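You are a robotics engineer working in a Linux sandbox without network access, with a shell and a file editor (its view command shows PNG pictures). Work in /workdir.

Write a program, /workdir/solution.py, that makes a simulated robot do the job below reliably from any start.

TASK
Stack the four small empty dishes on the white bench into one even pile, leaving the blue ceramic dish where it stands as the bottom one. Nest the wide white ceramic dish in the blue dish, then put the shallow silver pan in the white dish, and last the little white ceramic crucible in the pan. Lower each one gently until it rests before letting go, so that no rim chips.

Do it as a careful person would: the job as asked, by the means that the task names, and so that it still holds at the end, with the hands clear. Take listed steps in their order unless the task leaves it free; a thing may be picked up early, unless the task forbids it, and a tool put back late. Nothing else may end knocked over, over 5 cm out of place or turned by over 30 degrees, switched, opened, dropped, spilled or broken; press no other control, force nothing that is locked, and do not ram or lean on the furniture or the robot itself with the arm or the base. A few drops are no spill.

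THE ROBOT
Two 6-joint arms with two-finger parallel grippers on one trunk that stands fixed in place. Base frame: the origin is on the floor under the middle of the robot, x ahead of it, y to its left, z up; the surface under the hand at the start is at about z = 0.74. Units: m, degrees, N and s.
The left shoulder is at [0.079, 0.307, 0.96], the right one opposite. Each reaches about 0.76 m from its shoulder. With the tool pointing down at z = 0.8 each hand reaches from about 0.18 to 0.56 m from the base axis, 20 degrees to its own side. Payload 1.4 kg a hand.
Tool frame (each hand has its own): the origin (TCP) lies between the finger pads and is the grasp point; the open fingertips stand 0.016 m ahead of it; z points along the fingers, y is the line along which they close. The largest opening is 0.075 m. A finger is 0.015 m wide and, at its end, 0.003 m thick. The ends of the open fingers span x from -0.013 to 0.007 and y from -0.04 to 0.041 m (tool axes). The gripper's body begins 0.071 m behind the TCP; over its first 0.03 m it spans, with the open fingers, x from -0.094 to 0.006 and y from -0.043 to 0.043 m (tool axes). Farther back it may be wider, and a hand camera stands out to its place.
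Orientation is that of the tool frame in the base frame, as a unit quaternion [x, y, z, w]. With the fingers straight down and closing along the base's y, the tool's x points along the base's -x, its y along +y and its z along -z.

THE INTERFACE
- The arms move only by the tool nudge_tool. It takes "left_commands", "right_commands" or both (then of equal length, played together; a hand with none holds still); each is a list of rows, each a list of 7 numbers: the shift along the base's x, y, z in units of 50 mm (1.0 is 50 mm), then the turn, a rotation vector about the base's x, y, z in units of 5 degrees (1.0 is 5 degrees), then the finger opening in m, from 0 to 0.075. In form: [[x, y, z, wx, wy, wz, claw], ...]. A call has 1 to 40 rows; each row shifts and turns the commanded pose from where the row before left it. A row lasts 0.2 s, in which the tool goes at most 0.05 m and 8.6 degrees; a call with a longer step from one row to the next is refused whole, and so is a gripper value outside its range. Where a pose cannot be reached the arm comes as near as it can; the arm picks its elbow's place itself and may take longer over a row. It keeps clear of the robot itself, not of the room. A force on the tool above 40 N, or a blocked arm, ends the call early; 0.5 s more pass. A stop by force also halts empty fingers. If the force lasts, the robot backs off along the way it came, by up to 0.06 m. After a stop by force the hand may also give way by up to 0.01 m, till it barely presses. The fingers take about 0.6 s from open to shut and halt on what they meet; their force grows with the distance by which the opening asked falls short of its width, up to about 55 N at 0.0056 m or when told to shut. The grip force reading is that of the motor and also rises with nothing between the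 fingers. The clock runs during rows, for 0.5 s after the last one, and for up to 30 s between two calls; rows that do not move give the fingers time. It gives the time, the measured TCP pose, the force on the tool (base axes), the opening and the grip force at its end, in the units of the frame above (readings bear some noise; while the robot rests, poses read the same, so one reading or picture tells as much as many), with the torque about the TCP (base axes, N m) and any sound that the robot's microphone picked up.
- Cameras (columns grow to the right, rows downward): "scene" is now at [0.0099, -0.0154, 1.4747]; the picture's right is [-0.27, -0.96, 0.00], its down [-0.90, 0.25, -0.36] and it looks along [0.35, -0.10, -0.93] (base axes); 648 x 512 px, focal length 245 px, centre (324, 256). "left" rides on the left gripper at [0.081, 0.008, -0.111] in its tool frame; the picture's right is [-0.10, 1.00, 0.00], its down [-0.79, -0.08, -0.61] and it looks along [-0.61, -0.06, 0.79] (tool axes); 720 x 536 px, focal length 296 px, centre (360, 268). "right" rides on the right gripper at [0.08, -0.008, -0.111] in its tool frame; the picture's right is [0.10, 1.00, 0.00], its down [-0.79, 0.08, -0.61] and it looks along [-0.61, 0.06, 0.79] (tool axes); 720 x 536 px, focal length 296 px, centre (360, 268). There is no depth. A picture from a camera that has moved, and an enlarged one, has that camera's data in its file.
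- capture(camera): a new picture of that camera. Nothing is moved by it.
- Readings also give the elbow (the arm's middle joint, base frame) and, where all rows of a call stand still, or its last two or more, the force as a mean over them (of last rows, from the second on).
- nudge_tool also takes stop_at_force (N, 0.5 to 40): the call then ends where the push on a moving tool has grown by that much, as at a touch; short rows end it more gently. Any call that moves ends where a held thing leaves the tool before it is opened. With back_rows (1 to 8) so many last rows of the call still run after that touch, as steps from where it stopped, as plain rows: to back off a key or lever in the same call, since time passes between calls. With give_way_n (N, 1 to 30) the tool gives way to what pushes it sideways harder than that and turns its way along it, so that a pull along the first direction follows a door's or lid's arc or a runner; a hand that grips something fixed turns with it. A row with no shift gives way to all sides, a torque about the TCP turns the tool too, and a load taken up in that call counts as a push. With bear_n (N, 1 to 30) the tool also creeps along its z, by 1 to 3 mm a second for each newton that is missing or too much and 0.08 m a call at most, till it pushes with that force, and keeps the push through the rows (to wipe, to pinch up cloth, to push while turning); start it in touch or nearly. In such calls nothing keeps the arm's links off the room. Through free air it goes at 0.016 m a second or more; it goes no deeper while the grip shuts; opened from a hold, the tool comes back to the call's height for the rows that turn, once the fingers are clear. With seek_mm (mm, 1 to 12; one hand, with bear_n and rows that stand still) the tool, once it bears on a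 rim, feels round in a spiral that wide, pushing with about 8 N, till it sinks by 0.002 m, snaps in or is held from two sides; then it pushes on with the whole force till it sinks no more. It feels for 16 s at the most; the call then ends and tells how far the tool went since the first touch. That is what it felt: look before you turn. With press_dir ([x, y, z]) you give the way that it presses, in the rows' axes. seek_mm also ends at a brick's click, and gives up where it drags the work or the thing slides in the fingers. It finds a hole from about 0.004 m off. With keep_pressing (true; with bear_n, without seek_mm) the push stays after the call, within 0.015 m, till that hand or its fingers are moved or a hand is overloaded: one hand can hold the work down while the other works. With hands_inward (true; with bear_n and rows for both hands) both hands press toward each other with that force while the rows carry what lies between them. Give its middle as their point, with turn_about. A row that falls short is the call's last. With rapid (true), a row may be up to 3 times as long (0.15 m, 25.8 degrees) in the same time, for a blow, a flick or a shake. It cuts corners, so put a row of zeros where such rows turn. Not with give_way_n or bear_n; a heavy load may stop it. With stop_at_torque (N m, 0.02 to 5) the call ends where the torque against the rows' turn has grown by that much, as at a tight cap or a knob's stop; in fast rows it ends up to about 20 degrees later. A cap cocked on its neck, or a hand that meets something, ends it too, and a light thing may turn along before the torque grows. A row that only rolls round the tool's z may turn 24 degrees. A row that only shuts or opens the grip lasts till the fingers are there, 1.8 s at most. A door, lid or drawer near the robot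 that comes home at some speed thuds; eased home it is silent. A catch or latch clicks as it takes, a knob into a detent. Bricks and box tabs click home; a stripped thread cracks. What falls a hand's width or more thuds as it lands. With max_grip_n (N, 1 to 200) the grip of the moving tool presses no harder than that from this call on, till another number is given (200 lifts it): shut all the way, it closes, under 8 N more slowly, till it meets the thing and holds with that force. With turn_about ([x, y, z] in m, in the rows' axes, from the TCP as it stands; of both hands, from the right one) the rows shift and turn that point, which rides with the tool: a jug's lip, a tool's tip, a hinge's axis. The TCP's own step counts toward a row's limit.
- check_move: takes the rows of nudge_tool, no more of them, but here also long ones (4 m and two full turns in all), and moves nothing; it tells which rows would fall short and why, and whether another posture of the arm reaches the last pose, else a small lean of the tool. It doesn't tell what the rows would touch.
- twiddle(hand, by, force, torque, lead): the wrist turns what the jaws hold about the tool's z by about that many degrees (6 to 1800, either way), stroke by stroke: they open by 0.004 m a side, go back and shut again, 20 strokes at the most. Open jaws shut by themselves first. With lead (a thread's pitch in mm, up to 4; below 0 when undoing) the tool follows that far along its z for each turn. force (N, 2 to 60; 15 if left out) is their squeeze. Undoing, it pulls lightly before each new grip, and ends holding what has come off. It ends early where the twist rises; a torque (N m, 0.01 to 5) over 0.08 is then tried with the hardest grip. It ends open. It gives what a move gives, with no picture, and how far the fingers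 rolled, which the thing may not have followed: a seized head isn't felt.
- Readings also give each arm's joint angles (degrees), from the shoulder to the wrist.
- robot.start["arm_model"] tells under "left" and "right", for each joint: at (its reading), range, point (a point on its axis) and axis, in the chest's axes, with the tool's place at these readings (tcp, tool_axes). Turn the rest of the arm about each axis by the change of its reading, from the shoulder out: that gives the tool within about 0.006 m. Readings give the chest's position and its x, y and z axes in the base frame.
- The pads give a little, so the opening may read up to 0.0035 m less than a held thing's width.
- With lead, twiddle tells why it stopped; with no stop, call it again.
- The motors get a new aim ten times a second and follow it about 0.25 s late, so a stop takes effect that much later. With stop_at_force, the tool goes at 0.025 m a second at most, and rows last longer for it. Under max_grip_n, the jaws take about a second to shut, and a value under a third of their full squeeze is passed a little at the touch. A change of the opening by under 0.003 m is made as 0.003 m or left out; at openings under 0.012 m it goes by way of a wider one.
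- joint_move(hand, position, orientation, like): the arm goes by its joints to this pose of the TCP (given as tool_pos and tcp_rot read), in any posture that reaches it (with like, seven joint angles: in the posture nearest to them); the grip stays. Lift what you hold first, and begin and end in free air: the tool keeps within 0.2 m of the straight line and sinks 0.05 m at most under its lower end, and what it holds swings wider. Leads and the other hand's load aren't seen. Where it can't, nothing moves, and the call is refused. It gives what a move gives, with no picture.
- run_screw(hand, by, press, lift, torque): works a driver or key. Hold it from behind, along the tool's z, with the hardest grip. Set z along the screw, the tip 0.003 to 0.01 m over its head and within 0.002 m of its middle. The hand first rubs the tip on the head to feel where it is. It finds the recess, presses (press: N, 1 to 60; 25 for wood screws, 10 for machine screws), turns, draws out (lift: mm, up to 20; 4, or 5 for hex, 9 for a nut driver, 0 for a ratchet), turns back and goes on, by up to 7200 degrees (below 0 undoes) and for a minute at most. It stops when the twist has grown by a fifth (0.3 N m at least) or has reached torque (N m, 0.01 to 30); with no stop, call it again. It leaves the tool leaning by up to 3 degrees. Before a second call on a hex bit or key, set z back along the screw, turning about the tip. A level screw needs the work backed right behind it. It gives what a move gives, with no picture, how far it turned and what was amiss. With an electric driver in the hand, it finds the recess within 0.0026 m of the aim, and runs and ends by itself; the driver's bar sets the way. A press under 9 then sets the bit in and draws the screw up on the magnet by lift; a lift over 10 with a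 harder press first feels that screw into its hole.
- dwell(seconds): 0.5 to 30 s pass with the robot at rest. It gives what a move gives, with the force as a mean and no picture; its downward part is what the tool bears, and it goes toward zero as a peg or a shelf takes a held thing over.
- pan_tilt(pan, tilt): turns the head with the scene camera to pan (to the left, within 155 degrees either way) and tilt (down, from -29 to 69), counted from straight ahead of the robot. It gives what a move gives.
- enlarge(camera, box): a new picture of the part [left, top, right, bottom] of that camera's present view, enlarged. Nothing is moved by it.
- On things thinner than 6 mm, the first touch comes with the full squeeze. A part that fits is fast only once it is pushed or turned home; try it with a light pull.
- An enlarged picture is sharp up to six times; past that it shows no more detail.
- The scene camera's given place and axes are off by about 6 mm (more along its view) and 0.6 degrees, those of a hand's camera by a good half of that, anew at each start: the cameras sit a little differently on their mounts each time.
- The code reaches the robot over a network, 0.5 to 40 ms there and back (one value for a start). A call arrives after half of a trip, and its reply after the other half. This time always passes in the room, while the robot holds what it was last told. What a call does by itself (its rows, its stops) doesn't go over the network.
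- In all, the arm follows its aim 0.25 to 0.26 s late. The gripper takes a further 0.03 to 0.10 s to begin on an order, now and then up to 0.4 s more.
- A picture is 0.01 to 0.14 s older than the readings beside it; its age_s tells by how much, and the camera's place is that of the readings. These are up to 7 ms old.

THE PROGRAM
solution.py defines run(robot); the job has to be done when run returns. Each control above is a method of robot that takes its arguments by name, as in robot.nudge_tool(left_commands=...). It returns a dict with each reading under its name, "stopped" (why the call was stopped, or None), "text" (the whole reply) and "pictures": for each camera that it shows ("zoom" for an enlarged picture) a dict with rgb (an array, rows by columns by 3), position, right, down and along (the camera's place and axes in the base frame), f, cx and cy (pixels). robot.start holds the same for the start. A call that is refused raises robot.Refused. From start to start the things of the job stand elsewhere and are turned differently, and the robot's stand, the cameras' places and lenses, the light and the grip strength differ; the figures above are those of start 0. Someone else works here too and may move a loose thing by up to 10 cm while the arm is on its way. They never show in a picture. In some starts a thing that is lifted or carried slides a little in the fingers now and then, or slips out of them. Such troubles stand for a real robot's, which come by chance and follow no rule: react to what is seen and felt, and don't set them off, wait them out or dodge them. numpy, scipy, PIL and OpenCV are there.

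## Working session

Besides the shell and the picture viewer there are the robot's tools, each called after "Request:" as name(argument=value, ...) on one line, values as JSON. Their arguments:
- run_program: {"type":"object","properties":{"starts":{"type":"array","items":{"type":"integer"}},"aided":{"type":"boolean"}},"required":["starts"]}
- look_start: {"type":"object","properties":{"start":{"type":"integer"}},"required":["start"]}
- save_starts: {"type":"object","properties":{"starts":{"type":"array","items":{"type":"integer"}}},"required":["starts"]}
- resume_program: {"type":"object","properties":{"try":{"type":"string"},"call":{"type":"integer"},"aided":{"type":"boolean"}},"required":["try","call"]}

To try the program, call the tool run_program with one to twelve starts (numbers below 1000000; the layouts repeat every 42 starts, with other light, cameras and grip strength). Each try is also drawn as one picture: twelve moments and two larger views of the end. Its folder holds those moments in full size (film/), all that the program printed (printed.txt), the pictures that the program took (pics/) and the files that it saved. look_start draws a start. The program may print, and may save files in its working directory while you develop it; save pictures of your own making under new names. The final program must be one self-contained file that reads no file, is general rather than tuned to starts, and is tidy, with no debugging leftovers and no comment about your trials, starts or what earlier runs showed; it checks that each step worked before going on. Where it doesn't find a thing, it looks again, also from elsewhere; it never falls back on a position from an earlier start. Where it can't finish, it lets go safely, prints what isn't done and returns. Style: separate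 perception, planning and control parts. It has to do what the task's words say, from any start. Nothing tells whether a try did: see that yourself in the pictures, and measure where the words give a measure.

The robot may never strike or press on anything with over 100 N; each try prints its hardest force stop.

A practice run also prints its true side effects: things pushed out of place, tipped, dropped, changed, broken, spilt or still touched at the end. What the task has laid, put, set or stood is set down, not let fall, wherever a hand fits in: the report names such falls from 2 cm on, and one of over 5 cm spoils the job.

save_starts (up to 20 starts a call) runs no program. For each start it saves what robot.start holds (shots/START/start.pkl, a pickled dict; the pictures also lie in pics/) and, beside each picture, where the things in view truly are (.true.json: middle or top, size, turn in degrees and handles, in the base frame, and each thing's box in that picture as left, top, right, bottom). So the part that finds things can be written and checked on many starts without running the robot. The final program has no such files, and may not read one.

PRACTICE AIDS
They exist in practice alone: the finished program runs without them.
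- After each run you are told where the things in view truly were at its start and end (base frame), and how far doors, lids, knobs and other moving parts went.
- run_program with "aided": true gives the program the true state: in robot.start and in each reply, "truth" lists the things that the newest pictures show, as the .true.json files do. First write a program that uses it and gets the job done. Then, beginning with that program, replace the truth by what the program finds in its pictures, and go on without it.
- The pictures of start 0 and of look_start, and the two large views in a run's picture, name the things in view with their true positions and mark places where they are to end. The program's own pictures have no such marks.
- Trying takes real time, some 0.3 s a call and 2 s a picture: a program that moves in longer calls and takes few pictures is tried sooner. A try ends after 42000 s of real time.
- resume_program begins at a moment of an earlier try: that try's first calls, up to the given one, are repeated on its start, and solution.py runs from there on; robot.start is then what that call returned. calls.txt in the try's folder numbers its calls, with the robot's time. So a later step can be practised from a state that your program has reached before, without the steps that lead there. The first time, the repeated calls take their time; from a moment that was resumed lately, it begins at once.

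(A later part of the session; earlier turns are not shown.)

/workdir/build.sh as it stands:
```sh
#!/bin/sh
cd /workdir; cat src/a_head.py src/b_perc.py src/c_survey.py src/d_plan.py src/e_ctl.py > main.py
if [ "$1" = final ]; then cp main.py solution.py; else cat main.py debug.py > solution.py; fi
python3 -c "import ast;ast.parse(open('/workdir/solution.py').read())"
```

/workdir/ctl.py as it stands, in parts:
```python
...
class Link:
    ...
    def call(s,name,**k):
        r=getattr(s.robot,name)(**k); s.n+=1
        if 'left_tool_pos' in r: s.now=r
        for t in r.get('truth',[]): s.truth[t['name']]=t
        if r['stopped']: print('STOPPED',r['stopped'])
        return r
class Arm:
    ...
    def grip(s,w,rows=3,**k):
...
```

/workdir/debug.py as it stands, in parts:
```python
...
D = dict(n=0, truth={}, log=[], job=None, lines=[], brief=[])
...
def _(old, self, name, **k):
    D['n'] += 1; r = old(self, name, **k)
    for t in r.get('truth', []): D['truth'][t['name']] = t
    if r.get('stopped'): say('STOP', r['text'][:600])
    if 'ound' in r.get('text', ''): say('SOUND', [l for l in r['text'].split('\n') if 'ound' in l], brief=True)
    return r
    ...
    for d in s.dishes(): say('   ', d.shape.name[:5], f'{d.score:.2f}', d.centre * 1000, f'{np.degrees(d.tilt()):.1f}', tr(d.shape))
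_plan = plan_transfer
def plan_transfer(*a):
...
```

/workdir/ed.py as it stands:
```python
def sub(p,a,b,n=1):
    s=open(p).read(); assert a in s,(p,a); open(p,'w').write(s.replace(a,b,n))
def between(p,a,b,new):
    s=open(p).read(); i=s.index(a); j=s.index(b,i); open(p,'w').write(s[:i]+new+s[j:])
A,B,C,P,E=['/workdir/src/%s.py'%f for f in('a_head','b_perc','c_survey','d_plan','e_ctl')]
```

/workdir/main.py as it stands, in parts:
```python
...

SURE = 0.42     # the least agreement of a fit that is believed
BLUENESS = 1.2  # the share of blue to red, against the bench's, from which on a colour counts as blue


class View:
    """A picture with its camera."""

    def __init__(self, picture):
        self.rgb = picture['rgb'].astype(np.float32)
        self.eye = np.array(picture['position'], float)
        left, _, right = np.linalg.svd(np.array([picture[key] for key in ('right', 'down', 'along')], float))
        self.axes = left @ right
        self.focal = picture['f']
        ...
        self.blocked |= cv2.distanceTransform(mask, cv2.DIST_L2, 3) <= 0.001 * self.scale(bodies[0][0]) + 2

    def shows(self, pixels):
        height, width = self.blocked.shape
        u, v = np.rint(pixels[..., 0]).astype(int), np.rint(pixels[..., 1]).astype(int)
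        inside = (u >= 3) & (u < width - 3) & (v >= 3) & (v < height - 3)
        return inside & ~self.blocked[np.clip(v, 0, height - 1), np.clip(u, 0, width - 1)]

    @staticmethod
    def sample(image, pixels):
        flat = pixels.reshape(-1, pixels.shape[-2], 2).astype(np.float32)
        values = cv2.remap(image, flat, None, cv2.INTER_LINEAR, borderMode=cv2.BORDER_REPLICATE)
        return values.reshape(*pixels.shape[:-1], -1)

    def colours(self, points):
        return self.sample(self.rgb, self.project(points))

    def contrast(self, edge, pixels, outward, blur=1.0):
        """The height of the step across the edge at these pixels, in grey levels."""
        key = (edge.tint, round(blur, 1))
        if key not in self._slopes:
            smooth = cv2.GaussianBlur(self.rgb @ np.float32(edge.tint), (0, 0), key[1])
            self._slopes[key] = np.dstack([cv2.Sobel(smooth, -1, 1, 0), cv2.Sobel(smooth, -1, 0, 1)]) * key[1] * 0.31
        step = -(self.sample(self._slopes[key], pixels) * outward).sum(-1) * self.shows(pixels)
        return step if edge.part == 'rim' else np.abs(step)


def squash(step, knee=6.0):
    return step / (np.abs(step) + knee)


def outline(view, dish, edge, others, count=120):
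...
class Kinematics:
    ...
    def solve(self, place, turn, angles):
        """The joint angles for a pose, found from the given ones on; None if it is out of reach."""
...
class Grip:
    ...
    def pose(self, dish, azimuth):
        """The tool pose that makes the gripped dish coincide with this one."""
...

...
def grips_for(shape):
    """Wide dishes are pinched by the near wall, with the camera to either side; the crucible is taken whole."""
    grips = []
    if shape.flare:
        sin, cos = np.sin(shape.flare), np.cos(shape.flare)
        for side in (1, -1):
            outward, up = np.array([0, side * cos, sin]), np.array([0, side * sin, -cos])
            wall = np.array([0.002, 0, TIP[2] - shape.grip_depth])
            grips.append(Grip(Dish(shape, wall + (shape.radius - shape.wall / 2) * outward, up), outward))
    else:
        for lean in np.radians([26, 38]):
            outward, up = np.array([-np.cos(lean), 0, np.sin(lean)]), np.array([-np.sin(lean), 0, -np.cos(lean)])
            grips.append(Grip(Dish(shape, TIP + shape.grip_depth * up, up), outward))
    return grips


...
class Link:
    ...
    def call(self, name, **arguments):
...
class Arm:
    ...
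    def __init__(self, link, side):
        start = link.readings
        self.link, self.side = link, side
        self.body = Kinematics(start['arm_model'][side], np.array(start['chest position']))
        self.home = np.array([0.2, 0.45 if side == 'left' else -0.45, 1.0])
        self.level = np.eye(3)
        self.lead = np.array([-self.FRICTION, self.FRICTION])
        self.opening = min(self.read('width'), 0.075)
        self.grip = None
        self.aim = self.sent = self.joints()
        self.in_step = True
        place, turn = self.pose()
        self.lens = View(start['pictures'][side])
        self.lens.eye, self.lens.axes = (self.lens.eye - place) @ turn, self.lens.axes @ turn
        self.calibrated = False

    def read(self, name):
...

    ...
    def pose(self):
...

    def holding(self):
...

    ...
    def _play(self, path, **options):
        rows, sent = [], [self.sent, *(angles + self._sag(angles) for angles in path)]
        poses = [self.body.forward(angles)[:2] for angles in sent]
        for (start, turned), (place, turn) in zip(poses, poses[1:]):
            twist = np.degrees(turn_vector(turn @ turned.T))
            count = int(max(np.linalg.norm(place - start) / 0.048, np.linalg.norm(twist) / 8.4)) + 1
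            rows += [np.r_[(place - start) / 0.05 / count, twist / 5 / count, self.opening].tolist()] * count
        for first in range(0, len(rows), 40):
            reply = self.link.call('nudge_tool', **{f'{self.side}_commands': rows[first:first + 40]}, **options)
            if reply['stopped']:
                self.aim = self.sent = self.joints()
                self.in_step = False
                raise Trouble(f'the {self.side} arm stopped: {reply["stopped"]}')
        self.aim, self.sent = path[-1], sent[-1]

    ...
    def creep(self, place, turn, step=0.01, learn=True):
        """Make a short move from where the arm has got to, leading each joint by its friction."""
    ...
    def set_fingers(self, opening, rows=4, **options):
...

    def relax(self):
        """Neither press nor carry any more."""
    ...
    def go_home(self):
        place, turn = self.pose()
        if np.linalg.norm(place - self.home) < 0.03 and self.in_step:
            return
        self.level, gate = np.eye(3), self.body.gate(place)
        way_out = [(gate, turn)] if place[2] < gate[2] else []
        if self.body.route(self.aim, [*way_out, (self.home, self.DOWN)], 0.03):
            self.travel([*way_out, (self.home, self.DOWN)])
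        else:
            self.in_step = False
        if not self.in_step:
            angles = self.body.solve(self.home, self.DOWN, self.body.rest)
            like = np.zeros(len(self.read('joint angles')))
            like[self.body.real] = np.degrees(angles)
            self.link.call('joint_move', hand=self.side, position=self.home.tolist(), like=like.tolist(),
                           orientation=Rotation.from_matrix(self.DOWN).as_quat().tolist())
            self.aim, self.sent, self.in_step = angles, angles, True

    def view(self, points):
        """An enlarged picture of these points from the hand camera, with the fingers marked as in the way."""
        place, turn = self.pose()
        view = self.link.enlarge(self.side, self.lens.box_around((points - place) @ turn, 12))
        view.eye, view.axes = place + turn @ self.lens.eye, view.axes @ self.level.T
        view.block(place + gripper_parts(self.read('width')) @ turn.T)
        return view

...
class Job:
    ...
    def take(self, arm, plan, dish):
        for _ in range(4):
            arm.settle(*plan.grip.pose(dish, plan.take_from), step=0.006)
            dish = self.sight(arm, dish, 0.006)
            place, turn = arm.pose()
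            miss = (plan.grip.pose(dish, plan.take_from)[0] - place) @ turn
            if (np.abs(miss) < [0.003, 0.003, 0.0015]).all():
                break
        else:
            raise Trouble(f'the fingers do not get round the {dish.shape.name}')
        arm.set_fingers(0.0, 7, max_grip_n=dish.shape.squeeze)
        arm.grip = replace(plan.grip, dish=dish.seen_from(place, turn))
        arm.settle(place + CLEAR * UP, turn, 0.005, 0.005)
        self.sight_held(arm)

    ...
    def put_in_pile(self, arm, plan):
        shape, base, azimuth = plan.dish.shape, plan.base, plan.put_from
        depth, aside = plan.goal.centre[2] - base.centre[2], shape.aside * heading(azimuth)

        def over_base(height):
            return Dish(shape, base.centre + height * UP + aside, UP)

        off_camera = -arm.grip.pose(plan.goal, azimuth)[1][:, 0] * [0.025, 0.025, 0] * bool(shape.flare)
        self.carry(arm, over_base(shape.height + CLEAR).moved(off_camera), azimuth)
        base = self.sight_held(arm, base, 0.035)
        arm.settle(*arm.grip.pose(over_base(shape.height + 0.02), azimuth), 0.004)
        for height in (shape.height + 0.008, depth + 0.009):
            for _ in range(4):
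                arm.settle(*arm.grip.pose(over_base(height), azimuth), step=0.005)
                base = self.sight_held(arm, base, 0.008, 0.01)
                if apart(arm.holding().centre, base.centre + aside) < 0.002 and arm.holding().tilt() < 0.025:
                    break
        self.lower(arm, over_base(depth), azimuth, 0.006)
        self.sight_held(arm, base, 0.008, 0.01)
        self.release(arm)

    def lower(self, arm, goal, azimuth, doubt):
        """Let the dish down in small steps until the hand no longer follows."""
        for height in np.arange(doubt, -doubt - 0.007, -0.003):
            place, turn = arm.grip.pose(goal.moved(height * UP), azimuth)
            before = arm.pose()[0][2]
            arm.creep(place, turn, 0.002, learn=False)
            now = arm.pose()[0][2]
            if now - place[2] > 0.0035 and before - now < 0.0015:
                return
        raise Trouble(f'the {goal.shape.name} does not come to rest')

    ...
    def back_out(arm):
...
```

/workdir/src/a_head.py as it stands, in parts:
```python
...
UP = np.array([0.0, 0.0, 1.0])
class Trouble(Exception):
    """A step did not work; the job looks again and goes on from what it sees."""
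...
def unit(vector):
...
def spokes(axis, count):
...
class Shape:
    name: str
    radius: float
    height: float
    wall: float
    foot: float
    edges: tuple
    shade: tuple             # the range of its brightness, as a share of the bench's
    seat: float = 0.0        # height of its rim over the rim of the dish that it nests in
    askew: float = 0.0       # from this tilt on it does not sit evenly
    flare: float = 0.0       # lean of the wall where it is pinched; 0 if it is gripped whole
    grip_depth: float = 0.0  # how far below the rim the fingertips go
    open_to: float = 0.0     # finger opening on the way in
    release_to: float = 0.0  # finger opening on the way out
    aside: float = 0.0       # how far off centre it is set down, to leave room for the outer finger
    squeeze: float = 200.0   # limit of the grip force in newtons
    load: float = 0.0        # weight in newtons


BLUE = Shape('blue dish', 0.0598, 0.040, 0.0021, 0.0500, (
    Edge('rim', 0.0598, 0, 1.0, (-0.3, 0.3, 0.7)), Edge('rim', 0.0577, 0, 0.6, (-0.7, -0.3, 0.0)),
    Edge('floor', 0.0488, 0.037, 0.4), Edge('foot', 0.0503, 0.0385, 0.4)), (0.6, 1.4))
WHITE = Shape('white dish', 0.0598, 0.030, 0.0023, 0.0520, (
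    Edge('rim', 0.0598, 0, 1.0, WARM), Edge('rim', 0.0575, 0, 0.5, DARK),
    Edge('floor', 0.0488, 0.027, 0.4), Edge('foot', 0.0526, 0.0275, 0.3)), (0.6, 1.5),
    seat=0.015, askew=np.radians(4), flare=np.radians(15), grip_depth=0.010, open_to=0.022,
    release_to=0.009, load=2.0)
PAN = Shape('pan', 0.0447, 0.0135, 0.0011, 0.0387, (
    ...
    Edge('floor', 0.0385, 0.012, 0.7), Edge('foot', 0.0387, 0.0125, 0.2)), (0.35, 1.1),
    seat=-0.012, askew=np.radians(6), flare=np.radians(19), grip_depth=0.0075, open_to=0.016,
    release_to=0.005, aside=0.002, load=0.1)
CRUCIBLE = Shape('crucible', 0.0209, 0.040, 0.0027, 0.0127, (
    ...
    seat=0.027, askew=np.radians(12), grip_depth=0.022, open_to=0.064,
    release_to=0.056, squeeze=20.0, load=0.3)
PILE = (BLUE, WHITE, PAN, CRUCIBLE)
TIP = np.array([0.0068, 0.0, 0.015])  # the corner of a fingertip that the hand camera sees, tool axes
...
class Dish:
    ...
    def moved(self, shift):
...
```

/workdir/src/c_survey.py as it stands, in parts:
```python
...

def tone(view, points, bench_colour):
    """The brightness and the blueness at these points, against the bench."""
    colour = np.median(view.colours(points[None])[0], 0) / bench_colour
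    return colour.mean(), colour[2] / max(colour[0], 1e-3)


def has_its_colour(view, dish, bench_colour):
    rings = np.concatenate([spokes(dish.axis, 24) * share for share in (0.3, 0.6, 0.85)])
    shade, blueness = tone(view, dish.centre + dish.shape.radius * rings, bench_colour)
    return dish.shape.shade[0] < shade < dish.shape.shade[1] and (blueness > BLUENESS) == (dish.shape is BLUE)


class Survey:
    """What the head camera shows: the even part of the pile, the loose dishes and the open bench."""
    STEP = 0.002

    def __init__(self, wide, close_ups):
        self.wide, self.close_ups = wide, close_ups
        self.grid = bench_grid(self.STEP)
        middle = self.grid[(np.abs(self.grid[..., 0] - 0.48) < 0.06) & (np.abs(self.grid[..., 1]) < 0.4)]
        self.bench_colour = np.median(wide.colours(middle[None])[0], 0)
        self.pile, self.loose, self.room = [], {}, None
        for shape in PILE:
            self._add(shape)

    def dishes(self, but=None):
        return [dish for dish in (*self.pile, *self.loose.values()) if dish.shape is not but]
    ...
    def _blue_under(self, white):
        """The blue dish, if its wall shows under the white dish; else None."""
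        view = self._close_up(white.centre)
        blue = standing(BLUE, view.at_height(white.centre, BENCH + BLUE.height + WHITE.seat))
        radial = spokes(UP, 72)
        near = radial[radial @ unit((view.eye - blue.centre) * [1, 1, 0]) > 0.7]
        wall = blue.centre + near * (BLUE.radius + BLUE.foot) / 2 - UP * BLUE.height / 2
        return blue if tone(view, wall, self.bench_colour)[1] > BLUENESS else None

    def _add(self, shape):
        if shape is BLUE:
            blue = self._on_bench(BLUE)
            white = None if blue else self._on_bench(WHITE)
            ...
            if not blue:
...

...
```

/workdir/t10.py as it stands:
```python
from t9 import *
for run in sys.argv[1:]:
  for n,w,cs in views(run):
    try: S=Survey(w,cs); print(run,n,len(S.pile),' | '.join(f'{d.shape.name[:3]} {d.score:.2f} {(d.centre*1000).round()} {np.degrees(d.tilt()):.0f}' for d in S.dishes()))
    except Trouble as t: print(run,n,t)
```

View /workdir/v/m.png

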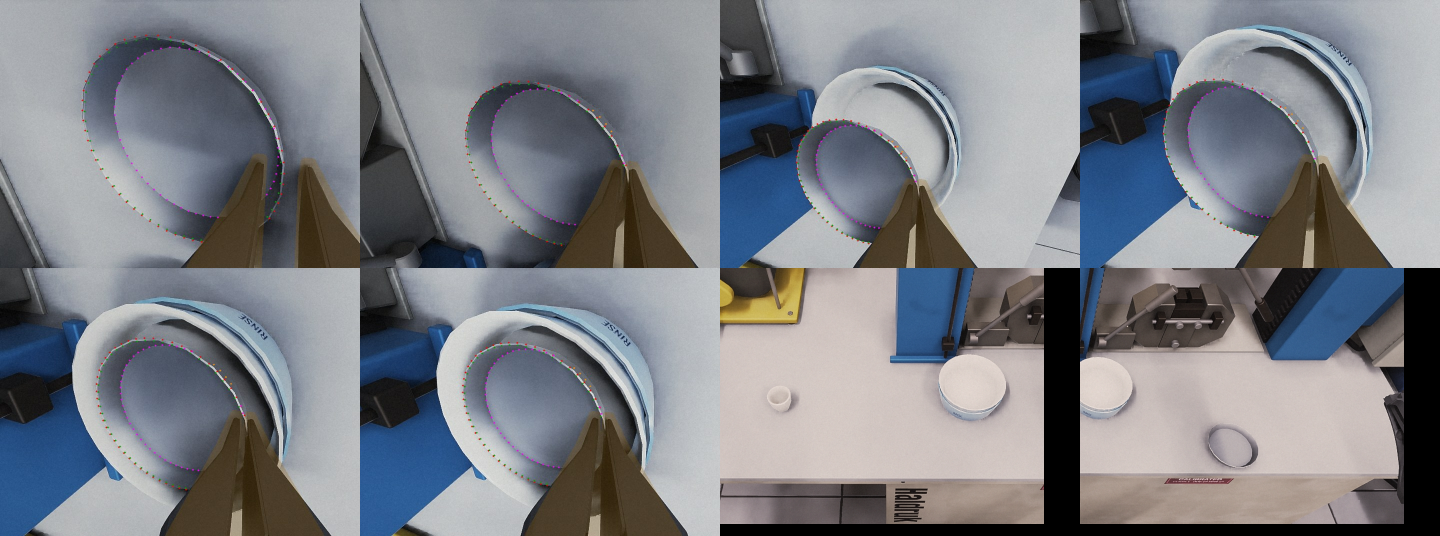

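```bash
cd /workdir; python3 - <<'E'
from ed import *
between(C,"def tone(","class Survey",'''def tone(view, points, bench_colour):
    """The median colour at these points, as a share of the bench's."""
    return np.median(view.colours(points.reshape(1, -1, 3))[0], 0) / bench_colour


def wall_is_blue(view, dish, bench_colour, outside):
    """Whether the near wall is blue on its outside, or else the far wall on its inside."""
    shape, radial = dish.shape, spokes(dish.axis, 72)
    facing = radial @ unit((view.eye - dish.centre) * [1, 1, 0])
    radial = radial[facing > 0.7] if outside else radial[facing < -0.7]
    shares = np.array([0.55, 0.65, 0.75] if outside else [0.25, 0.35, 0.45])[:, None, None]
    wall = dish.centre + radial * (shape.radius + (shape.foot - shape.radius) * shares)
    red, _, blue = tone(view, wall - dish.axis * shape.height * shares, bench_colour)
    return blue > 1.1 * red


def has_its_colour(view, dish, bench_colour):
    shape = dish.shape
    rings = np.concatenate([spokes(dish.axis, 24) * share for share in (0.3, 0.6, 0.85)])
    colour = tone(view, dish.centre + shape.radius * rings, bench_colour)
    if shape in (BLUE, WHITE) and wall_is_blue(view, dish, bench_colour, False) != (shape is BLUE):
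        return False
    return shape.shade[0] < colour.mean() < shape.shade[1] and (shape is BLUE or colour.max() < 1.3 * colour.min())


''')
between(C,"        radial = spokes(UP, 72)\n        near","    def _add",'''        return blue if wall_is_blue(view, blue, self.bench_colour, True) else None

''')
between(B,"SURE = ","class View",'''SURE = 0.42  # the least agreement of a fit that is believed


''')
sub(P,"np.array([0.002, 0, TIP[2]","np.array([-0.003, 0, TIP[2]")
sub(A,"    release_to: float = 0.0  # finger opening on the way out\n","    let_go_by: float = 0.0   # by how much the fingers open to let it go\n")
sub(A,"release_to=0.009","let_go_by=0.005"); sub(A,"release_to=0.005, aside=0.002","let_go_by=0.004, aside=0.0015"); sub(A,"release_to=0.056","let_go_by=0.016")
sub(A,"seat=-0.012,","seat=-0.0115,")
between(E,"    def lower(","    @staticmethod\n    def back_out",'''    @staticmethod
    def lower(arm, goal, azimuth, doubt):
        """Let the dish down in small steps until the hand no longer follows; the goal's height is known to doubt."""
        step = min(0.003, doubt / 2)
        for height in np.arange(doubt, -doubt - 0.007, -step):
            before = arm.holding().centre[2]
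            arm.creep(*arm.grip.pose(goal.moved(height * UP), azimuth), 0.002, learn=False)
            above = arm.holding().centre[2] - goal.centre[2]
            stuck = before - arm.holding().centre[2] < step / 2
            if stuck and above - height > (0.0018 if above < 0.0015 and doubt < 0.005 else 0.004):
                return
        raise Trouble(f'the {goal.shape.name} does not come to rest')

    def release(self, arm):
        opening = arm.read('width') + arm.grip.dish.shape.let_go_by
        arm.relax()
        for more in (0, 0.004, 0.008):
            arm.set_fingers(min(opening + more, 0.075), 5)
            if arm.read('grip_force') < 2:
                break
        self.back_out(arm)

''')
sub(E,"self.lower(arm, over_base(depth), azimuth, 0.006)","self.lower(arm, over_base(depth), azimuth, 0.003)")
sub(E,"depth + 0.009","depth + 0.007")
sub(E,"[0.003, 0.003, 0.0015]","[0.004, 0.003, 0.0017]")
sub(E,"        self.in_step = True\n",""); sub(E,"                self.in_step = False\n",""); sub(E," and self.in_step:",":")
between(E,"        else:\n            self.in_step = False","    def view(",'''            return
        angles = self.body.solve(self.home, self.DOWN, self.body.rest)
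        like = np.zeros(len(self.read('joint angles')))
        like[self.body.real] = np.degrees(angles)
        self.link.call('joint_move', hand=self.side, position=self.home.tolist(), like=like.tolist(),
                       orientation=Rotation.from_matrix(self.DOWN).as_quat().tolist())
        self.aim = self.sent = angles

''')
sub('/workdir/debug.py',"r['text'][:600]","r['stopped']")
sub('/workdir/debug.py',"_plan = plan_transfer","""_tone = tone
def tone(view, points, bc):
    c = _tone(view, points, bc); D['log'].append(dict(kind='tone', n=D['n'], at=points.reshape(-1, 3).mean(0), count=points.size // 3, c=c)); return c
_plan = plan_transfer""")
E
./build.sh; python3 t10.py 011_start0 | head -4
```

```text
011_start0 4 1 blu 0.69 [ 483. -160.  780.] 0 | whi 0.57 [400.  75. 770.] 0 | pan 0.58 [ 371. -398.  754.] 0 | cru 0.65 [463. 188. 780.] 0
011_start0 40 1 blu 0.66 [ 484. -160.  780.] 0 | whi 0.56 [405.  83. 770.] 0 | pan 0.57 [ 372. -399.  754.] 0 | cru 0.63 [463. 188. 780.] 0
011_start0 93 2 blu 0.00 [ 482. -159.  780.] 0 | whi 0.59 [ 482. -159.  795.] 0 | pan 0.57 [ 371. -398.  754.] 0 | cru 0.62 [462. 188. 780.] 0
011_start0 98 2 blu 0.00 [ 483. -159.  780.] 0 | whi 0.59 [ 483. -159.  795.] 0 | pan 0.57 [ 372. -398.  753.] 0 | cru 0.62 [463. 188. 780.] 0
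```

Request:
run_program(starts=[21,0], aided=true)

```text
start 21: the program ran to its end; ended at 393 s after 313 calls; force stops 0; side effects: none; picture: runs/012_start21/film.png
truly, at the start (base frame, m): etching dish middle [0.494, 0.019, 0.755], turned 123.0 degrees; rinsing dish middle [0.469, -0.165, 0.76], turned -33.0 degrees; weighing pan middle [0.472, -0.324, 0.748], turned 133.0 degrees; crucible middle [0.473, 0.18, 0.76], turned -20.0 degrees; lower grip lever middle [0.592, -0.281, 0.872], turned to 0.0 degrees (shut 0.0, open 55.0); sanding disc middle [0.635, 0.395, 0.965], turned to 0.0 degrees (shut 0.0, open 360.0); upper left grip jaw middle [0.638, -0.364, 0.995], slid to 0.0 (shut 0.0, open 0.003); upper right grip jaw middle [0.638, -0.395, 0.995], slid to 0.0 (shut 0.0, open 0.003); upper grip lever middle [0.592, -0.478, 0.922], turned to 0.0 degrees (shut 0.0, open 55.0); crosshead middle [0.642, -0.385, 1.219], slid to -0.0 (shut 0.0, open 0.28); belt tension lever middle [0.692, 0.205, 0.944], turned to -0.0 degrees (shut 0.0, open 40.0)
truly, at the end (base frame, m): etching dish middle [0.465, -0.162, 0.779], turned 124.0 degrees; rinsing dish middle [0.465, -0.162, 0.76], turned -33.0 degrees; weighing pan middle [0.47, -0.162, 0.775], turned 154.0 degrees; crucible middle [0.473, -0.161, 0.792], turned -58.0 degrees; upper grip lever middle [0.592, -0.478, 0.922], turned to 0.0 degrees (shut 0.0, open 55.0); sanding disc middle [0.635, 0.395, 0.965], turned to 0.0 degrees (shut 0.0, open 360.0); upper right grip jaw middle [0.638, -0.395, 0.995], slid to 0.0 (shut 0.0, open 0.003); lower grip lever middle [0.592, -0.281, 0.872], turned to 0.0 degrees (shut 0.0, open 55.0); upper left grip jaw middle [0.638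, -0.364, 0.995], slid to 0.0 (shut 0.0, open 0.003)
truly, parts that move: lower grip lever turns from 0 (shut) to 55 (open) degrees: 0 at the start, 0 to 0 on the way, 0 at the end; sanding disc turns from 0 (shut) to 360 (open) degrees: 0 at the start, 0 to 0 on the way, 0 at the end; upper left grip jaw slides from 0 (shut) to 3 (open) mm: 0 at the start, 0 to 0 on the way, 0 at the end; upper right grip jaw slides from 0 (shut) to 3 (open) mm: 0 at the start, 0 to 0 on the way, 0 at the end; upper grip lever turns from 0 (shut) to 55 (open) degrees: 0 at the start, 0 to 0 on the way, 0 at the end; crosshead slides from 0 (shut) to 280 (open) mm: -0 at the start, -0 to -0 on the way, -0 at the end; belt tension lever turns from 0 (shut) to 40 (open) degrees: -0 at the start, -0 to -0 on the way, -0 at the end; lower right grip jaw slides from 0 (shut) to 3 (open) mm: 0 at the start, 0 to 0 on the way, 0 at the end
 60 Looking again: the pile is not where it was.
112 Looking again: the pile is not where it was.
183 Looking again: the pile is not where it was.
313 The four dishes are in one even pile.

start 0: the program ran to its end; ended at 234 s after 189 calls; force stops 0; side effects: none; picture: runs/012_start0/film.png
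truly, at the start (base frame, m): etching dish middle [0.402, 0.08, 0.755], turned 170.0 degrees; rinsing dish middle [0.486, -0.155, 0.76], turned -118.0 degrees; weighing pan middle [0.375, -0.393, 0.748], turned -153.0 degrees; crucible middle [0.465, 0.193, 0.76], turned 143.0 degrees; lower grip lever middle [0.592, -0.231, 0.872], turned to 0.0 degrees (shut 0.0, open 55.0); upper left grip jaw middle [0.638, -0.314, 0.995], slid to 0.0 (shut 0.0, open 0.003); upper right grip jaw middle [0.638, -0.345, 0.995], slid to 0.0 (shut 0.0, open 0.003); sanding disc middle [0.635, 0.445, 0.965], turned to 0.0 degrees (shut 0.0, open 360.0); upper grip lever middle [0.592, -0.428, 0.922], turned to 0.0 degrees (shut 0.0, open 55.0); lower left grip jaw middle [0.638, -0.314, 0.859], slid to 0.0 (shut 0.0, open 0.003); belt sander power switch middle [0.67, 0.445, 0.799], turned to -0.0 degrees (shut 0.0, open 24.0); crosshead middle [0.642, -0.335, 1.219], slid to -0.0 (shut 0.0, open 0.28); belt tension lever middle [0.692, 0.255, 0.944], turned to -0.0 degrees (shut 0.0, open 40.0)
truly, at the end (base frame, m): etching dish middle [0.485, -0.154, 0.778], turned 167.0 degrees; rinsing dish middle [0.485, -0.154, 0.76], turned -118.0 degrees; weighing pan middle [0.493, -0.153, 0.775], turned -158.0 degrees; crucible middle [0.493, -0.152, 0.791], turned 143.0 degrees; upper grip lever middle [0.592, -0.428, 0.922], turned to 0.0 degrees (shut 0.0, open 55.0); crosshead down button middle [0.512, -0.742, 0.998], slid to -0.0 (shut 0.0, open 0.004); crosshead up button middle [0.512, -0.742, 1.04], slid to -0.0 (shut 0.0, open 0.004); tensile test button middle [0.512, -0.742, 0.945], slid to -0.0 (shut 0.0, open 0.004); sanding disc middle [0.635, 0.445, 0.965], turned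 to 0.0 degrees (shut 0.0, open 360.0)
truly, parts that move: lower grip lever turns from 0 (shut) to 55 (open) degrees: 0 at the start, 0 to 0 on the way, 0 at the end; upper left grip jaw slides from 0 (shut) to 3 (open) mm: 0 at the start, 0 to 0 on the way, 0 at the end; upper right grip jaw slides from 0 (shut) to 3 (open) mm: 0 at the start, 0 to 0 on the way, 0 at the end; sanding disc turns from 0 (shut) to 360 (open) degrees: 0 at the start, 0 to 0 on the way, 0 at the end; upper grip lever turns from 0 (shut) to 55 (open) degrees: 0 at the start, 0 to 0 on the way, 0 at the end; lower left grip jaw slides from 0 (shut) to 3 (open) mm: 0 at the start, 0 to 0 on the way, 0 at the end; belt sander power switch turns from 0 (shut) to 24 (open) degrees: -0 at the start, -0 to -0 on the way, -0 at the end; crosshead slides from 0 (shut) to 280 (open) mm: -0 at the start, -0 to -0 on the way, -0 at the end
 61 Looking again: the pan is not where it was.
102 PLAN crucible left 1.00 [-26.   0.] [0. 0.] RELAY [404.  -8. 780.]
189 The four dishes are in one even pile.
```

```bash
cd /workdir; cat > brief.sh <<'E'
#!/bin/sh
# brief.sh run from to : log without creeps and survey rows
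awk -v a=$2 -v b=$3 '$1>=a && $1<=b' runs/$1/log.txt | grep -v -E "$4^\s*[0-9]+     (blue|white|pan|cruci) " | sed -E 's/ +/ /g; s/\[ /[/g; s/ \]/]/g' | cut -c1-170
E
chmod +x brief.sh; ./brief.sh 012_start21 28 45 | tail -22; echo ...; ./brief.sh 012_start21 130 313 'creep|' | grep -v 'fit white 0.[67]' | head -70
```

```text
 29 fit blue 0.69 [472.3 -158.7 780.3] moved [7.1 16.9 0.3] tilt [-0.7 0.3] T[469. -165. 760.] foot 0.74 tilt 0
 29 held [-2.8 -55.2 18.5] [-0.1 -14.7] level [-1. -0.1 0.] rel [-9. 5.5 53.1]
 30 creep z 832.7 err [0.1 -1.2 -0.6] [-0.3 0.3 0.] F [-2.5, -0.3, 0.0] w 0.0046
 31 creep z 824.2 err [4.7 2.6 2.9] [0.1 -0.7 0.5] F [-0.2, 0.7, 1.1] w 0.0046
 32 creep z 822.1 err [2.2 1.9 0.8] [0.3 -0.6 0.] F [3.2, 1.8, -3.4] w 0.0046
 33 creep z 822.0 err [-1. -1.5 0.7] [-0. -0.1 -0.2] F [3.0, 2.9, -2.2] w 0.0046
 34 fit white 0.60 [470.4 -160. 818.3] moved [-0.2 0.1 0.] tilt [-0. -0.] T[468. -166. 803.] foot 0.788 tilt 0
 34 fit blue 0.65 [470.8 -159.2 780.4] moved [-0.7 -0.8 1.] tilt [0.1 0.] T[469. -165. 760.] foot 0.74 tilt 0
 34 held [-2.9 -55. 18.5] [-0.1 -14.8] level [-1. -0.2 0.] rel [-0.5 -0.8 37.8]
 35 creep z 807.2 err [1.7 0.3 0.9] [0. -0.2 -0.1] F [-3.2, -2.0, 1.9] w 0.0046
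 36 creep z 805.4 err [0.7 -0.4 -0.9] [0.2 -0.3 -0.3] F [-1.3, 0.8, -1.3] w 0.0046
 37 fit white 0.59 [471.3 -159.6 801.8] moved [-0.3 0.2 -0.1] tilt [-0.3 -0.2] T[470. -166. 788.] foot 0.772 tilt 1
 37 fit blue 0.59 [470.3 -158.9 779.8] moved [-0.6 0.2 -0.7] tilt [-0. -0.] T[469. -165. 760.] foot 0.74 tilt 0
 37 held [-3.1 -54.6 18.5] [-0. -14.8] level [-1. -0.2 0.] rel [1. -0.7 22.]
 38 creep z 801.8 err [1.1 0.5 0.1] [0.2 -0.2 -0.2] F [-4.7, -2.1, -0.1] w 0.0046
 39 creep z 800.5 err [0.1 -0. 0.3] [0.2 -0.2 -0.2] F [1.1, 1.5, 0.3] w 0.0046
 40 creep z 800.4 err [0.2 -0.3 1.7] [0.2 -0.2 -0.2] F [-0.7, -0.4, -0.8] w 0.0046
 41 creep z 798.4 err [0. 0.8 1.2] [0.3 -0.1 -0.1] F [-2.7, -1.1, -0.6] w 0.0046
 42 creep z 797.4 err [0.4 1.1 1.7] [0.2 -0.1 -0.1] F [-2.9, -1.0, 0.6] w 0.0046
 43 creep z 796.8 err [0.6 0.2 2.6] [0.3 -0.2 -0.1] F [1.0, 1.4, 2.5] w 0.0046
 44 fit white 0.58 [471.6 -159.1 792.8] moved [0.7 -0.2 -0.3] tilt [-0.5 -0.3] T[470. -166. 779.] foot 0.763 tilt 1
 44 fit blue 0.35 [475.1 -155.3 758.1] moved [4.8 3.6 -21.7] tilt [-0. -0.1] T[470. -165. 760.] foot 0.74 tilt 0
...
131 fit white 0.54 [488.4 23.7 773.2] moved [-1.3 -3. 0.4] tilt [-0.1 -0.] T[493. 24. 755.] foot 0.74 tilt 0
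135 fit white 0.56 [488. 23.9 772.2] moved [-0.4 0.3 -0.8] tilt [0.1 0.1] T[493. 24. 755.] foot 0.74 tilt 0
136 fingers (0.0, 7) 0.0042 58.8
138 fit white 0.58 [487.9 25.5 797.3] moved [-2. -0.6 -0.2] tilt [-0.3 -0.3] T[491. 24. 779.] foot 0.763 tilt 0
138 held [-3.8 55.6 20.] [0.5 14.6] level [2.9 1.6 -0.] 
140 fit white 0.51 [439.6 -188. 845.] moved [-0.3 0.8 0.8] tilt [-0.9 0.1] T[441. -188. 823.] foot 0.804 tilt 3
140 fit blue 0.66 [462.2 -164.3 785.5] moved [1.1 11.4 5.5] tilt [1.4 0.5] T[466. -165. 760.] foot 0.74 tilt 0
140 held [-3.6 54.9 19.] [0.4 15.2] level [3.4 0.2 0.] rel [-24.1 -24.2 58.7]
146 fit white 0.56 [461.6 -161. 818.4] moved [0. -0.3 -0.7] tilt [0.3 -0.7] T[459. -161. 798.] foot 0.782 tilt 0
146 fit blue 0.52 [469.1 -162.6 789.1] moved [5.4 1.1 2.6] tilt [0.1 0.] T[466. -165. 760.] foot 0.74 tilt 0
146 held [-3.7 55.1 19.7] [0.3 15.] level [3.4 0.1 0.] rel [-7.5 1.7 29.2]
149 fit white 0.57 [470.3 -162.5 827.9] moved [0.1 0.1 -0.1] tilt [0.2 -0.1] T[468. -164. 807.] foot 0.791 tilt 1
149 fit blue 0.58 [466.1 -166.9 777.2] moved [-3.1 -4.2 -12.] tilt [0.1 -0.] T[466. -165. 760.] foot 0.74 tilt 0
149 held [-3.6 55. 19.8] [0.3 15.1] level [3.4 0. 0.] rel [4.2 4.4 50.7]
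153 fit white 0.55 [467.6 -167.9 816.5] moved [-0. -0. 0.5] tilt [-0.6 1.1] T[465. -169. 795.] foot 0.777 tilt 2
153 fit blue 0.49 [466.2 -166.5 779.6] moved [0.1 0.4 2.4] tilt [-0. -0.] T[466. -165. 760.] foot 0.74 tilt 0
153 held [-3.6 55.2 19.4] [0.4 14.6] level [3.4 0. 0.] rel [1.4 -1.4 36.9]
157 fit white 0.57 [465.7 -166.2 816.2] moved [-0.2 -0.1 0.1] tilt [0.1 -0.4] T[465. -166. 795.] foot 0.779 tilt 0
157 fit blue 0.56 [467.4 -164.9 789.1] moved [1.3 1.6 9.5] tilt [-0. 0.] T[466. -165. 760.] foot 0.74 tilt 0
157 held [-3.9 55.2 19.3] [0.4 14.7] level [3.4 0. 0.] rel [-1.7 -1.3 27.]
160 fit white 0.57 [467.8 -164.8 809.7] moved [0.4 0.1 -0.3] tilt [-0.1 -0.2] T[465. -166. 789.] foot 0.773 tilt 1
160 fit blue 0.55 [469.1 -163.5 787.6] moved [1.7 1.4 -1.5] tilt [0.1 -0.] T[466. -165. 760.] foot 0.74 tilt 0
160 held [-3.5 55.2 19.6] [0.4 14.8] level [3.4 -0. 0.] rel [-1.3 -1.2 22.]
167 fit white 0.56 [469. -163.5 802.1] moved [-0.2 -0.1 0.1] tilt [-0.1 0.2] T[466. -165. 782.] foot 0.765 tilt 1
167 fit blue 0.38 [470.3 -159.2 797.1] moved [1.1 4.4 9.4] tilt [-0. -0.] T[466. -164. 760.] foot 0.74 tilt 0
181 fingers (0.0092, 5) 0.0087 0.1
183 Looking again: the pile is not where it was.
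189 SURVEY pile 1
189 PLAN white dish right 1.00 [0. -15.] [0. 0.] 
195 fit white 0.57 [492.9 35.3 773.] moved [-0.8 3.2 0.7] tilt [-0.4 -0.3] T[493. 25. 755.] foot 0.74 tilt 0
199 fit white 0.56 [492.5 35.1 773.] moved [-0.3 -0.1 0.4] tilt [-0.1 -0.1] T[493. 25. 755.] foot 0.74 tilt 0
200 fingers (0.0, 7) 0.0046 59.0
202 fit white 0.50 [494.2 37.6 800.] moved [0.5 2. 1.] tilt [-1. 0.8] T[495. 28. 781.] foot 0.764 tilt 1
202 held [-2.2 -54.8 19.6] [-1.6 -15.1] level [-1.3 -0.7 0.] 
204 fit white 0.59 [463.1 -147. 829.8] moved [0.1 0.1 0.1] tilt [0.1 0.6] T[461. -153. 814.] foot 0.798 tilt 0
204 fit blue 0.69 [468. -155.3 780.9] moved [7. 16.7 0.9] tilt [-0.6 0.2] T[465. -161. 760.] foot 0.74 tilt 0
204 held [-2.3 -54.9 19.6] [-1.7 -15.] level [-1. -0.1 0.] rel [-4.4 8.1 49.1]
208 fit blue 0.65 [466.3 -155.3 780.] moved [-1.2 -0.3 -0.2] tilt [0.1 0.1] T[465. -161. 760.] foot 0.74 tilt 0
208 held [-2.4 -54.5 19.9] [-1.6 -15.1] level [-1. -0.2 0.] rel [0.6 -0.1 37.2]
211 fit blue 0.54 [466. -154.6 781.] moved [-0.3 0.7 1.] tilt [0. -0.] T[465. -162. 760.] foot 0.74 tilt 0
211 held [-2.3 -55.1 19.9] [-1.5 -15.1] level [-1. -0.2 0.] rel [0.8 -1.2 20.]
218 fit white 0.59 [466.7 -153.5 793.1] moved [0.3 0. -0.5] tilt [-0.1 -0.1] T[465. -162. 779.] foot 0.764 tilt 0
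218 fit blue 0.47 [465.9 -153.9 780.7] moved [-0.2 0.7 -0.3] tilt [0.1 0.] T[465. -162. 760.] foot 0.74 tilt 0
218 held [-2.3 -55.2 20.5] [-1.4 -14.8] level [-1. -0.3 0.] rel [0.8 0.3 12.3]
220 fingers (0.009600000000000001, 5) 0.0087 0.0
228 fit white 0.58 [464.2 -173.1 791.5] moved [2.2 -0.9 -3.5] tilt [-0.3 0.1] T[465. -162. 779.] foot 0.764 tilt 0
228 fit pan 0.31 [426.8 -153.2 825.3] moved [-35.3 19. 41.8] tilt [0.1 -0.6] T[472. -324. 748.] foot 0.74 tilt 0
228 SURVEY pile 2
228 PLAN pan right 0.99 [0. -19.] [-12. 0.] 
230 fit pan 0.65 [474.1 -320.6 753.5] moved [3.9 13.7 0.] tilt [0.5 0.] T[472. -324. 748.] foot 0.74 tilt 0
232 fit pan 0.62 [474.3 -318.3 754.3] moved [-0.4 2.3 0.4] tilt [0.2 0.1] T[472. -324. 748.] foot 0.74 tilt 0
235 fit pan 0.60 [473.9 -320.4 754.2] moved [-0.5 -2.2 -0.2] tilt [-0.1 -0.] T[472. -324. 748.] foot 0.74 tilt 0
236 fingers (0.0, 7) 0.0015 59.0
238 fit pan 0.52 [467.1 -316.1 781.] moved [-3.6 5.4 3.2] tilt [1.1 1.9] T[466. -318. 771.] foot 0.763 tilt 1
238 held [-5.6 -37.1 17.3] [-1.5 -19.2] level [0.1 -0.6 -0.] 
240 fit pan 0.60 [466.1 -144.7 829.] moved [1.5 1. -1.5] tilt [0.4 -2.1] T[465. -151. 821.] foot 0.812 tilt 1
240 held [-6.6 -38. 19.3] [0.2 -19.5] level [-0.7 -0.2 0.] rel [-0.9 9.9 34.9]
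243 fit pan 0.61 [467.8 -155.9 815.8] moved [-0.5 -0.4 0.7] tilt [0.2 0.6] T[467. -160. 808.] foot 0.799 tilt 2
243 held [-6.2 -37.8 18.5] [-0.1 -19.8] level [-0.7 -0.2 0.] rel [0.6 1.3 22.5]
246 fit pan 0.64 [470. -157. 787.2] moved [0.6 0.7 -1.7] tilt [-1.7 0.3] T[469. -162. 781.] foot 0.771 tilt 2
246 held [-6.9 -37.7 20.3] [-0.6 -18.3] level [-0.6 -0.2 0.] rel [2.7 0.4 -6.]
248 fit pan 0.62 [469.1 -156.6 789.1] moved [-0.1 0.4 0.2] tilt [-0.1 -0.2] T[468. -162. 782.] foot 0.774 tilt 1
248 held [-7.3 -37.7 20.] [-0.4 -18.4] level [-0.7 -0.2 0.] rel [1.9 0. -4.8]
254 fit pan 0.64 [470.9 -156.6 782.] moved [0.3 -0.1 -0.3] tilt [-0.6 -0.1] T[470. -161. 776.] foot 0.767 tilt 1
254 held [-7.1 -37.9 20.4] [-0.4 -18.3] level [-0.7 -0.2 0.] rel [3.9 0.6 -11.2]
256 fingers (0.0055, 5) 0.0053 0.0
264 fit pan 0.53 [469.6 -174.3 771.9] moved [10.6 -2.4 -11.6] tilt [0.1 1.5] T[470. -162. 775.] foot 0.767 tilt 1
264 fit cruci 0.19 [455.9 -168.1 819.3] moved [-6.5 3.6 8.8] tilt [-0.1 0.7] T[473. 180. 760.] foot 0.74 tilt 0
264 SURVEY pile 3
264 PLAN crucible right 0.86 [-38. 0.] [36. 0.] 
```

```bash
cd /workdir; R=runs/012_start21; python3 mont.py v/m.png 3 0.65 $R/f140_blu.jpg $R/f146_blu.jpg $R/f149_blu.jpg $R/f157_blu.jpg $R/f034_blu.jpg $R/f044_blu.jpg; ./brief.sh 012_start21 120 160 'fit|held|' | head -30
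```

```text
120 fingers (0.06,) 0.06 0.0
122 fingers (0.02,) 0.0201 0.1
123 calibrate left [476. 304. 740.] True [1.6 0.5 -2.3]
126 creep z 803.1 err [-0.5 1.4 -1.2] [0.5 0.1 -0.1] F [3.6, -3.7, -1.2] w 0.0232
128 creep z 778.8 err [2.7 -2.7 1.2] [-0.6 -0.4 0.2] F [-2.3, 0.6, 1.4] w 0.0232
129 creep z 774.1 err [-3.4 2.7 -3.5] [0.2 0.8 -0.1] F [-0.5, 1.0, -0.2] w 0.0232
130 creep z 775.7 err [-3.3 3. -1.9] [0.7 0.5 -0.3] F [-0.2, 0.6, -2.0] w 0.0232
132 creep z 779.6 err [0.9 -2. 1.7] [-0.1 -0.2 -0.2] F [-1.5, 2.5, 1.2] w 0.0232
133 creep z 777.4 err [0.4 1.4 -0.5] [0.1 0. 0.4] F [0.6, -0.9, 0.8] w 0.0232
134 creep z 777.3 err [-1.2 0.7 -0.6] [0.4 0.3 -0.3] F [1.3, -1.4, 0.3] w 0.0232
136 fingers (0.0, 7) 0.0042 58.8
137 creep z 802.4 err [1.9 2.1 0.1] [0.4 -0.1 0.] F [2.4, -3.4, -4.9] w 0.0042
141 creep z 831.2 err [-6.6 1.5 -9.2] [0.7 0.9 -0.6] F [-5.4, 5.7, -1.6] w 0.0042
142 creep z 843.1 err [-0.9 1.6 2.7] [0.2 -0.4 -0.3] F [-1.9, 0.5, -2.9] w 0.0042
143 creep z 845.2 err [7. -7.3 16.8] [-2.3 -1.8 -0.3] F [-1.1, 1.2, -0.6] w 0.0042
144 creep z 826.1 err [-1.2 -2.1 -2.3] [-0.3 -0.1 -0.5] F [-1.3, 1.9, 1.0] w 0.0042
145 creep z 824.0 err [-1.9 3.2 -4.4] [0.8 0.5 -0.2] F [-4.6, 5.1, -2.2] w 0.0042
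147 creep z 828.4 err [-2.1 0.1 -3.6] [0.3 0.1 0.1] F [-2.7, 1.8, -2.0] w 0.0042
148 creep z 832.9 err [0.7 -0.1 0.9] [-0. 0.2 0.4] F [-5.1, 5.2, -1.2] w 0.0042
150 creep z 822.2 err [3.1 -1.7 2.1] [-0.2 0. -0.1] F [-5.6, 7.5, -0.8] w 0.0042
151 creep z 820.2 err [1.8 -5.1 0.1] [-0.9 -0.4 -0.4] F [0.1, -0.1, -0.8] w 0.0042
152 creep z 820.1 err [1.9 -0.8 0.] [-0.6 -0.5 -0.4] F [3.0, -5.0, -2.8] w 0.0042
154 creep z 822.6 err [-3. 3.1 0.2] [0.7 0.5 0.2] F [-6.6, 8.1, -1.9] w 0.0042
155 creep z 824.1 err [2.9 -1.5 1.7] [-0.4 -0.2 0.5] F [4.4, -6.1, -1.0] w 0.0042
156 creep z 821.4 err [-0.2 0.3 -1.] [0.4 0.1 0.] F [2.4, -2.5, -3.4] w 0.0042
158 creep z 816.8 err [-1.4 0.1 0.9] [0.2 -0. -0.1] F [3.6, -4.1, -2.7] w 0.0042
159 creep z 814.7 err [0.1 0. -1.2] [0. -0.1 -0.1] F [-0.2, -0.3, -0.3] w 0.0042
```

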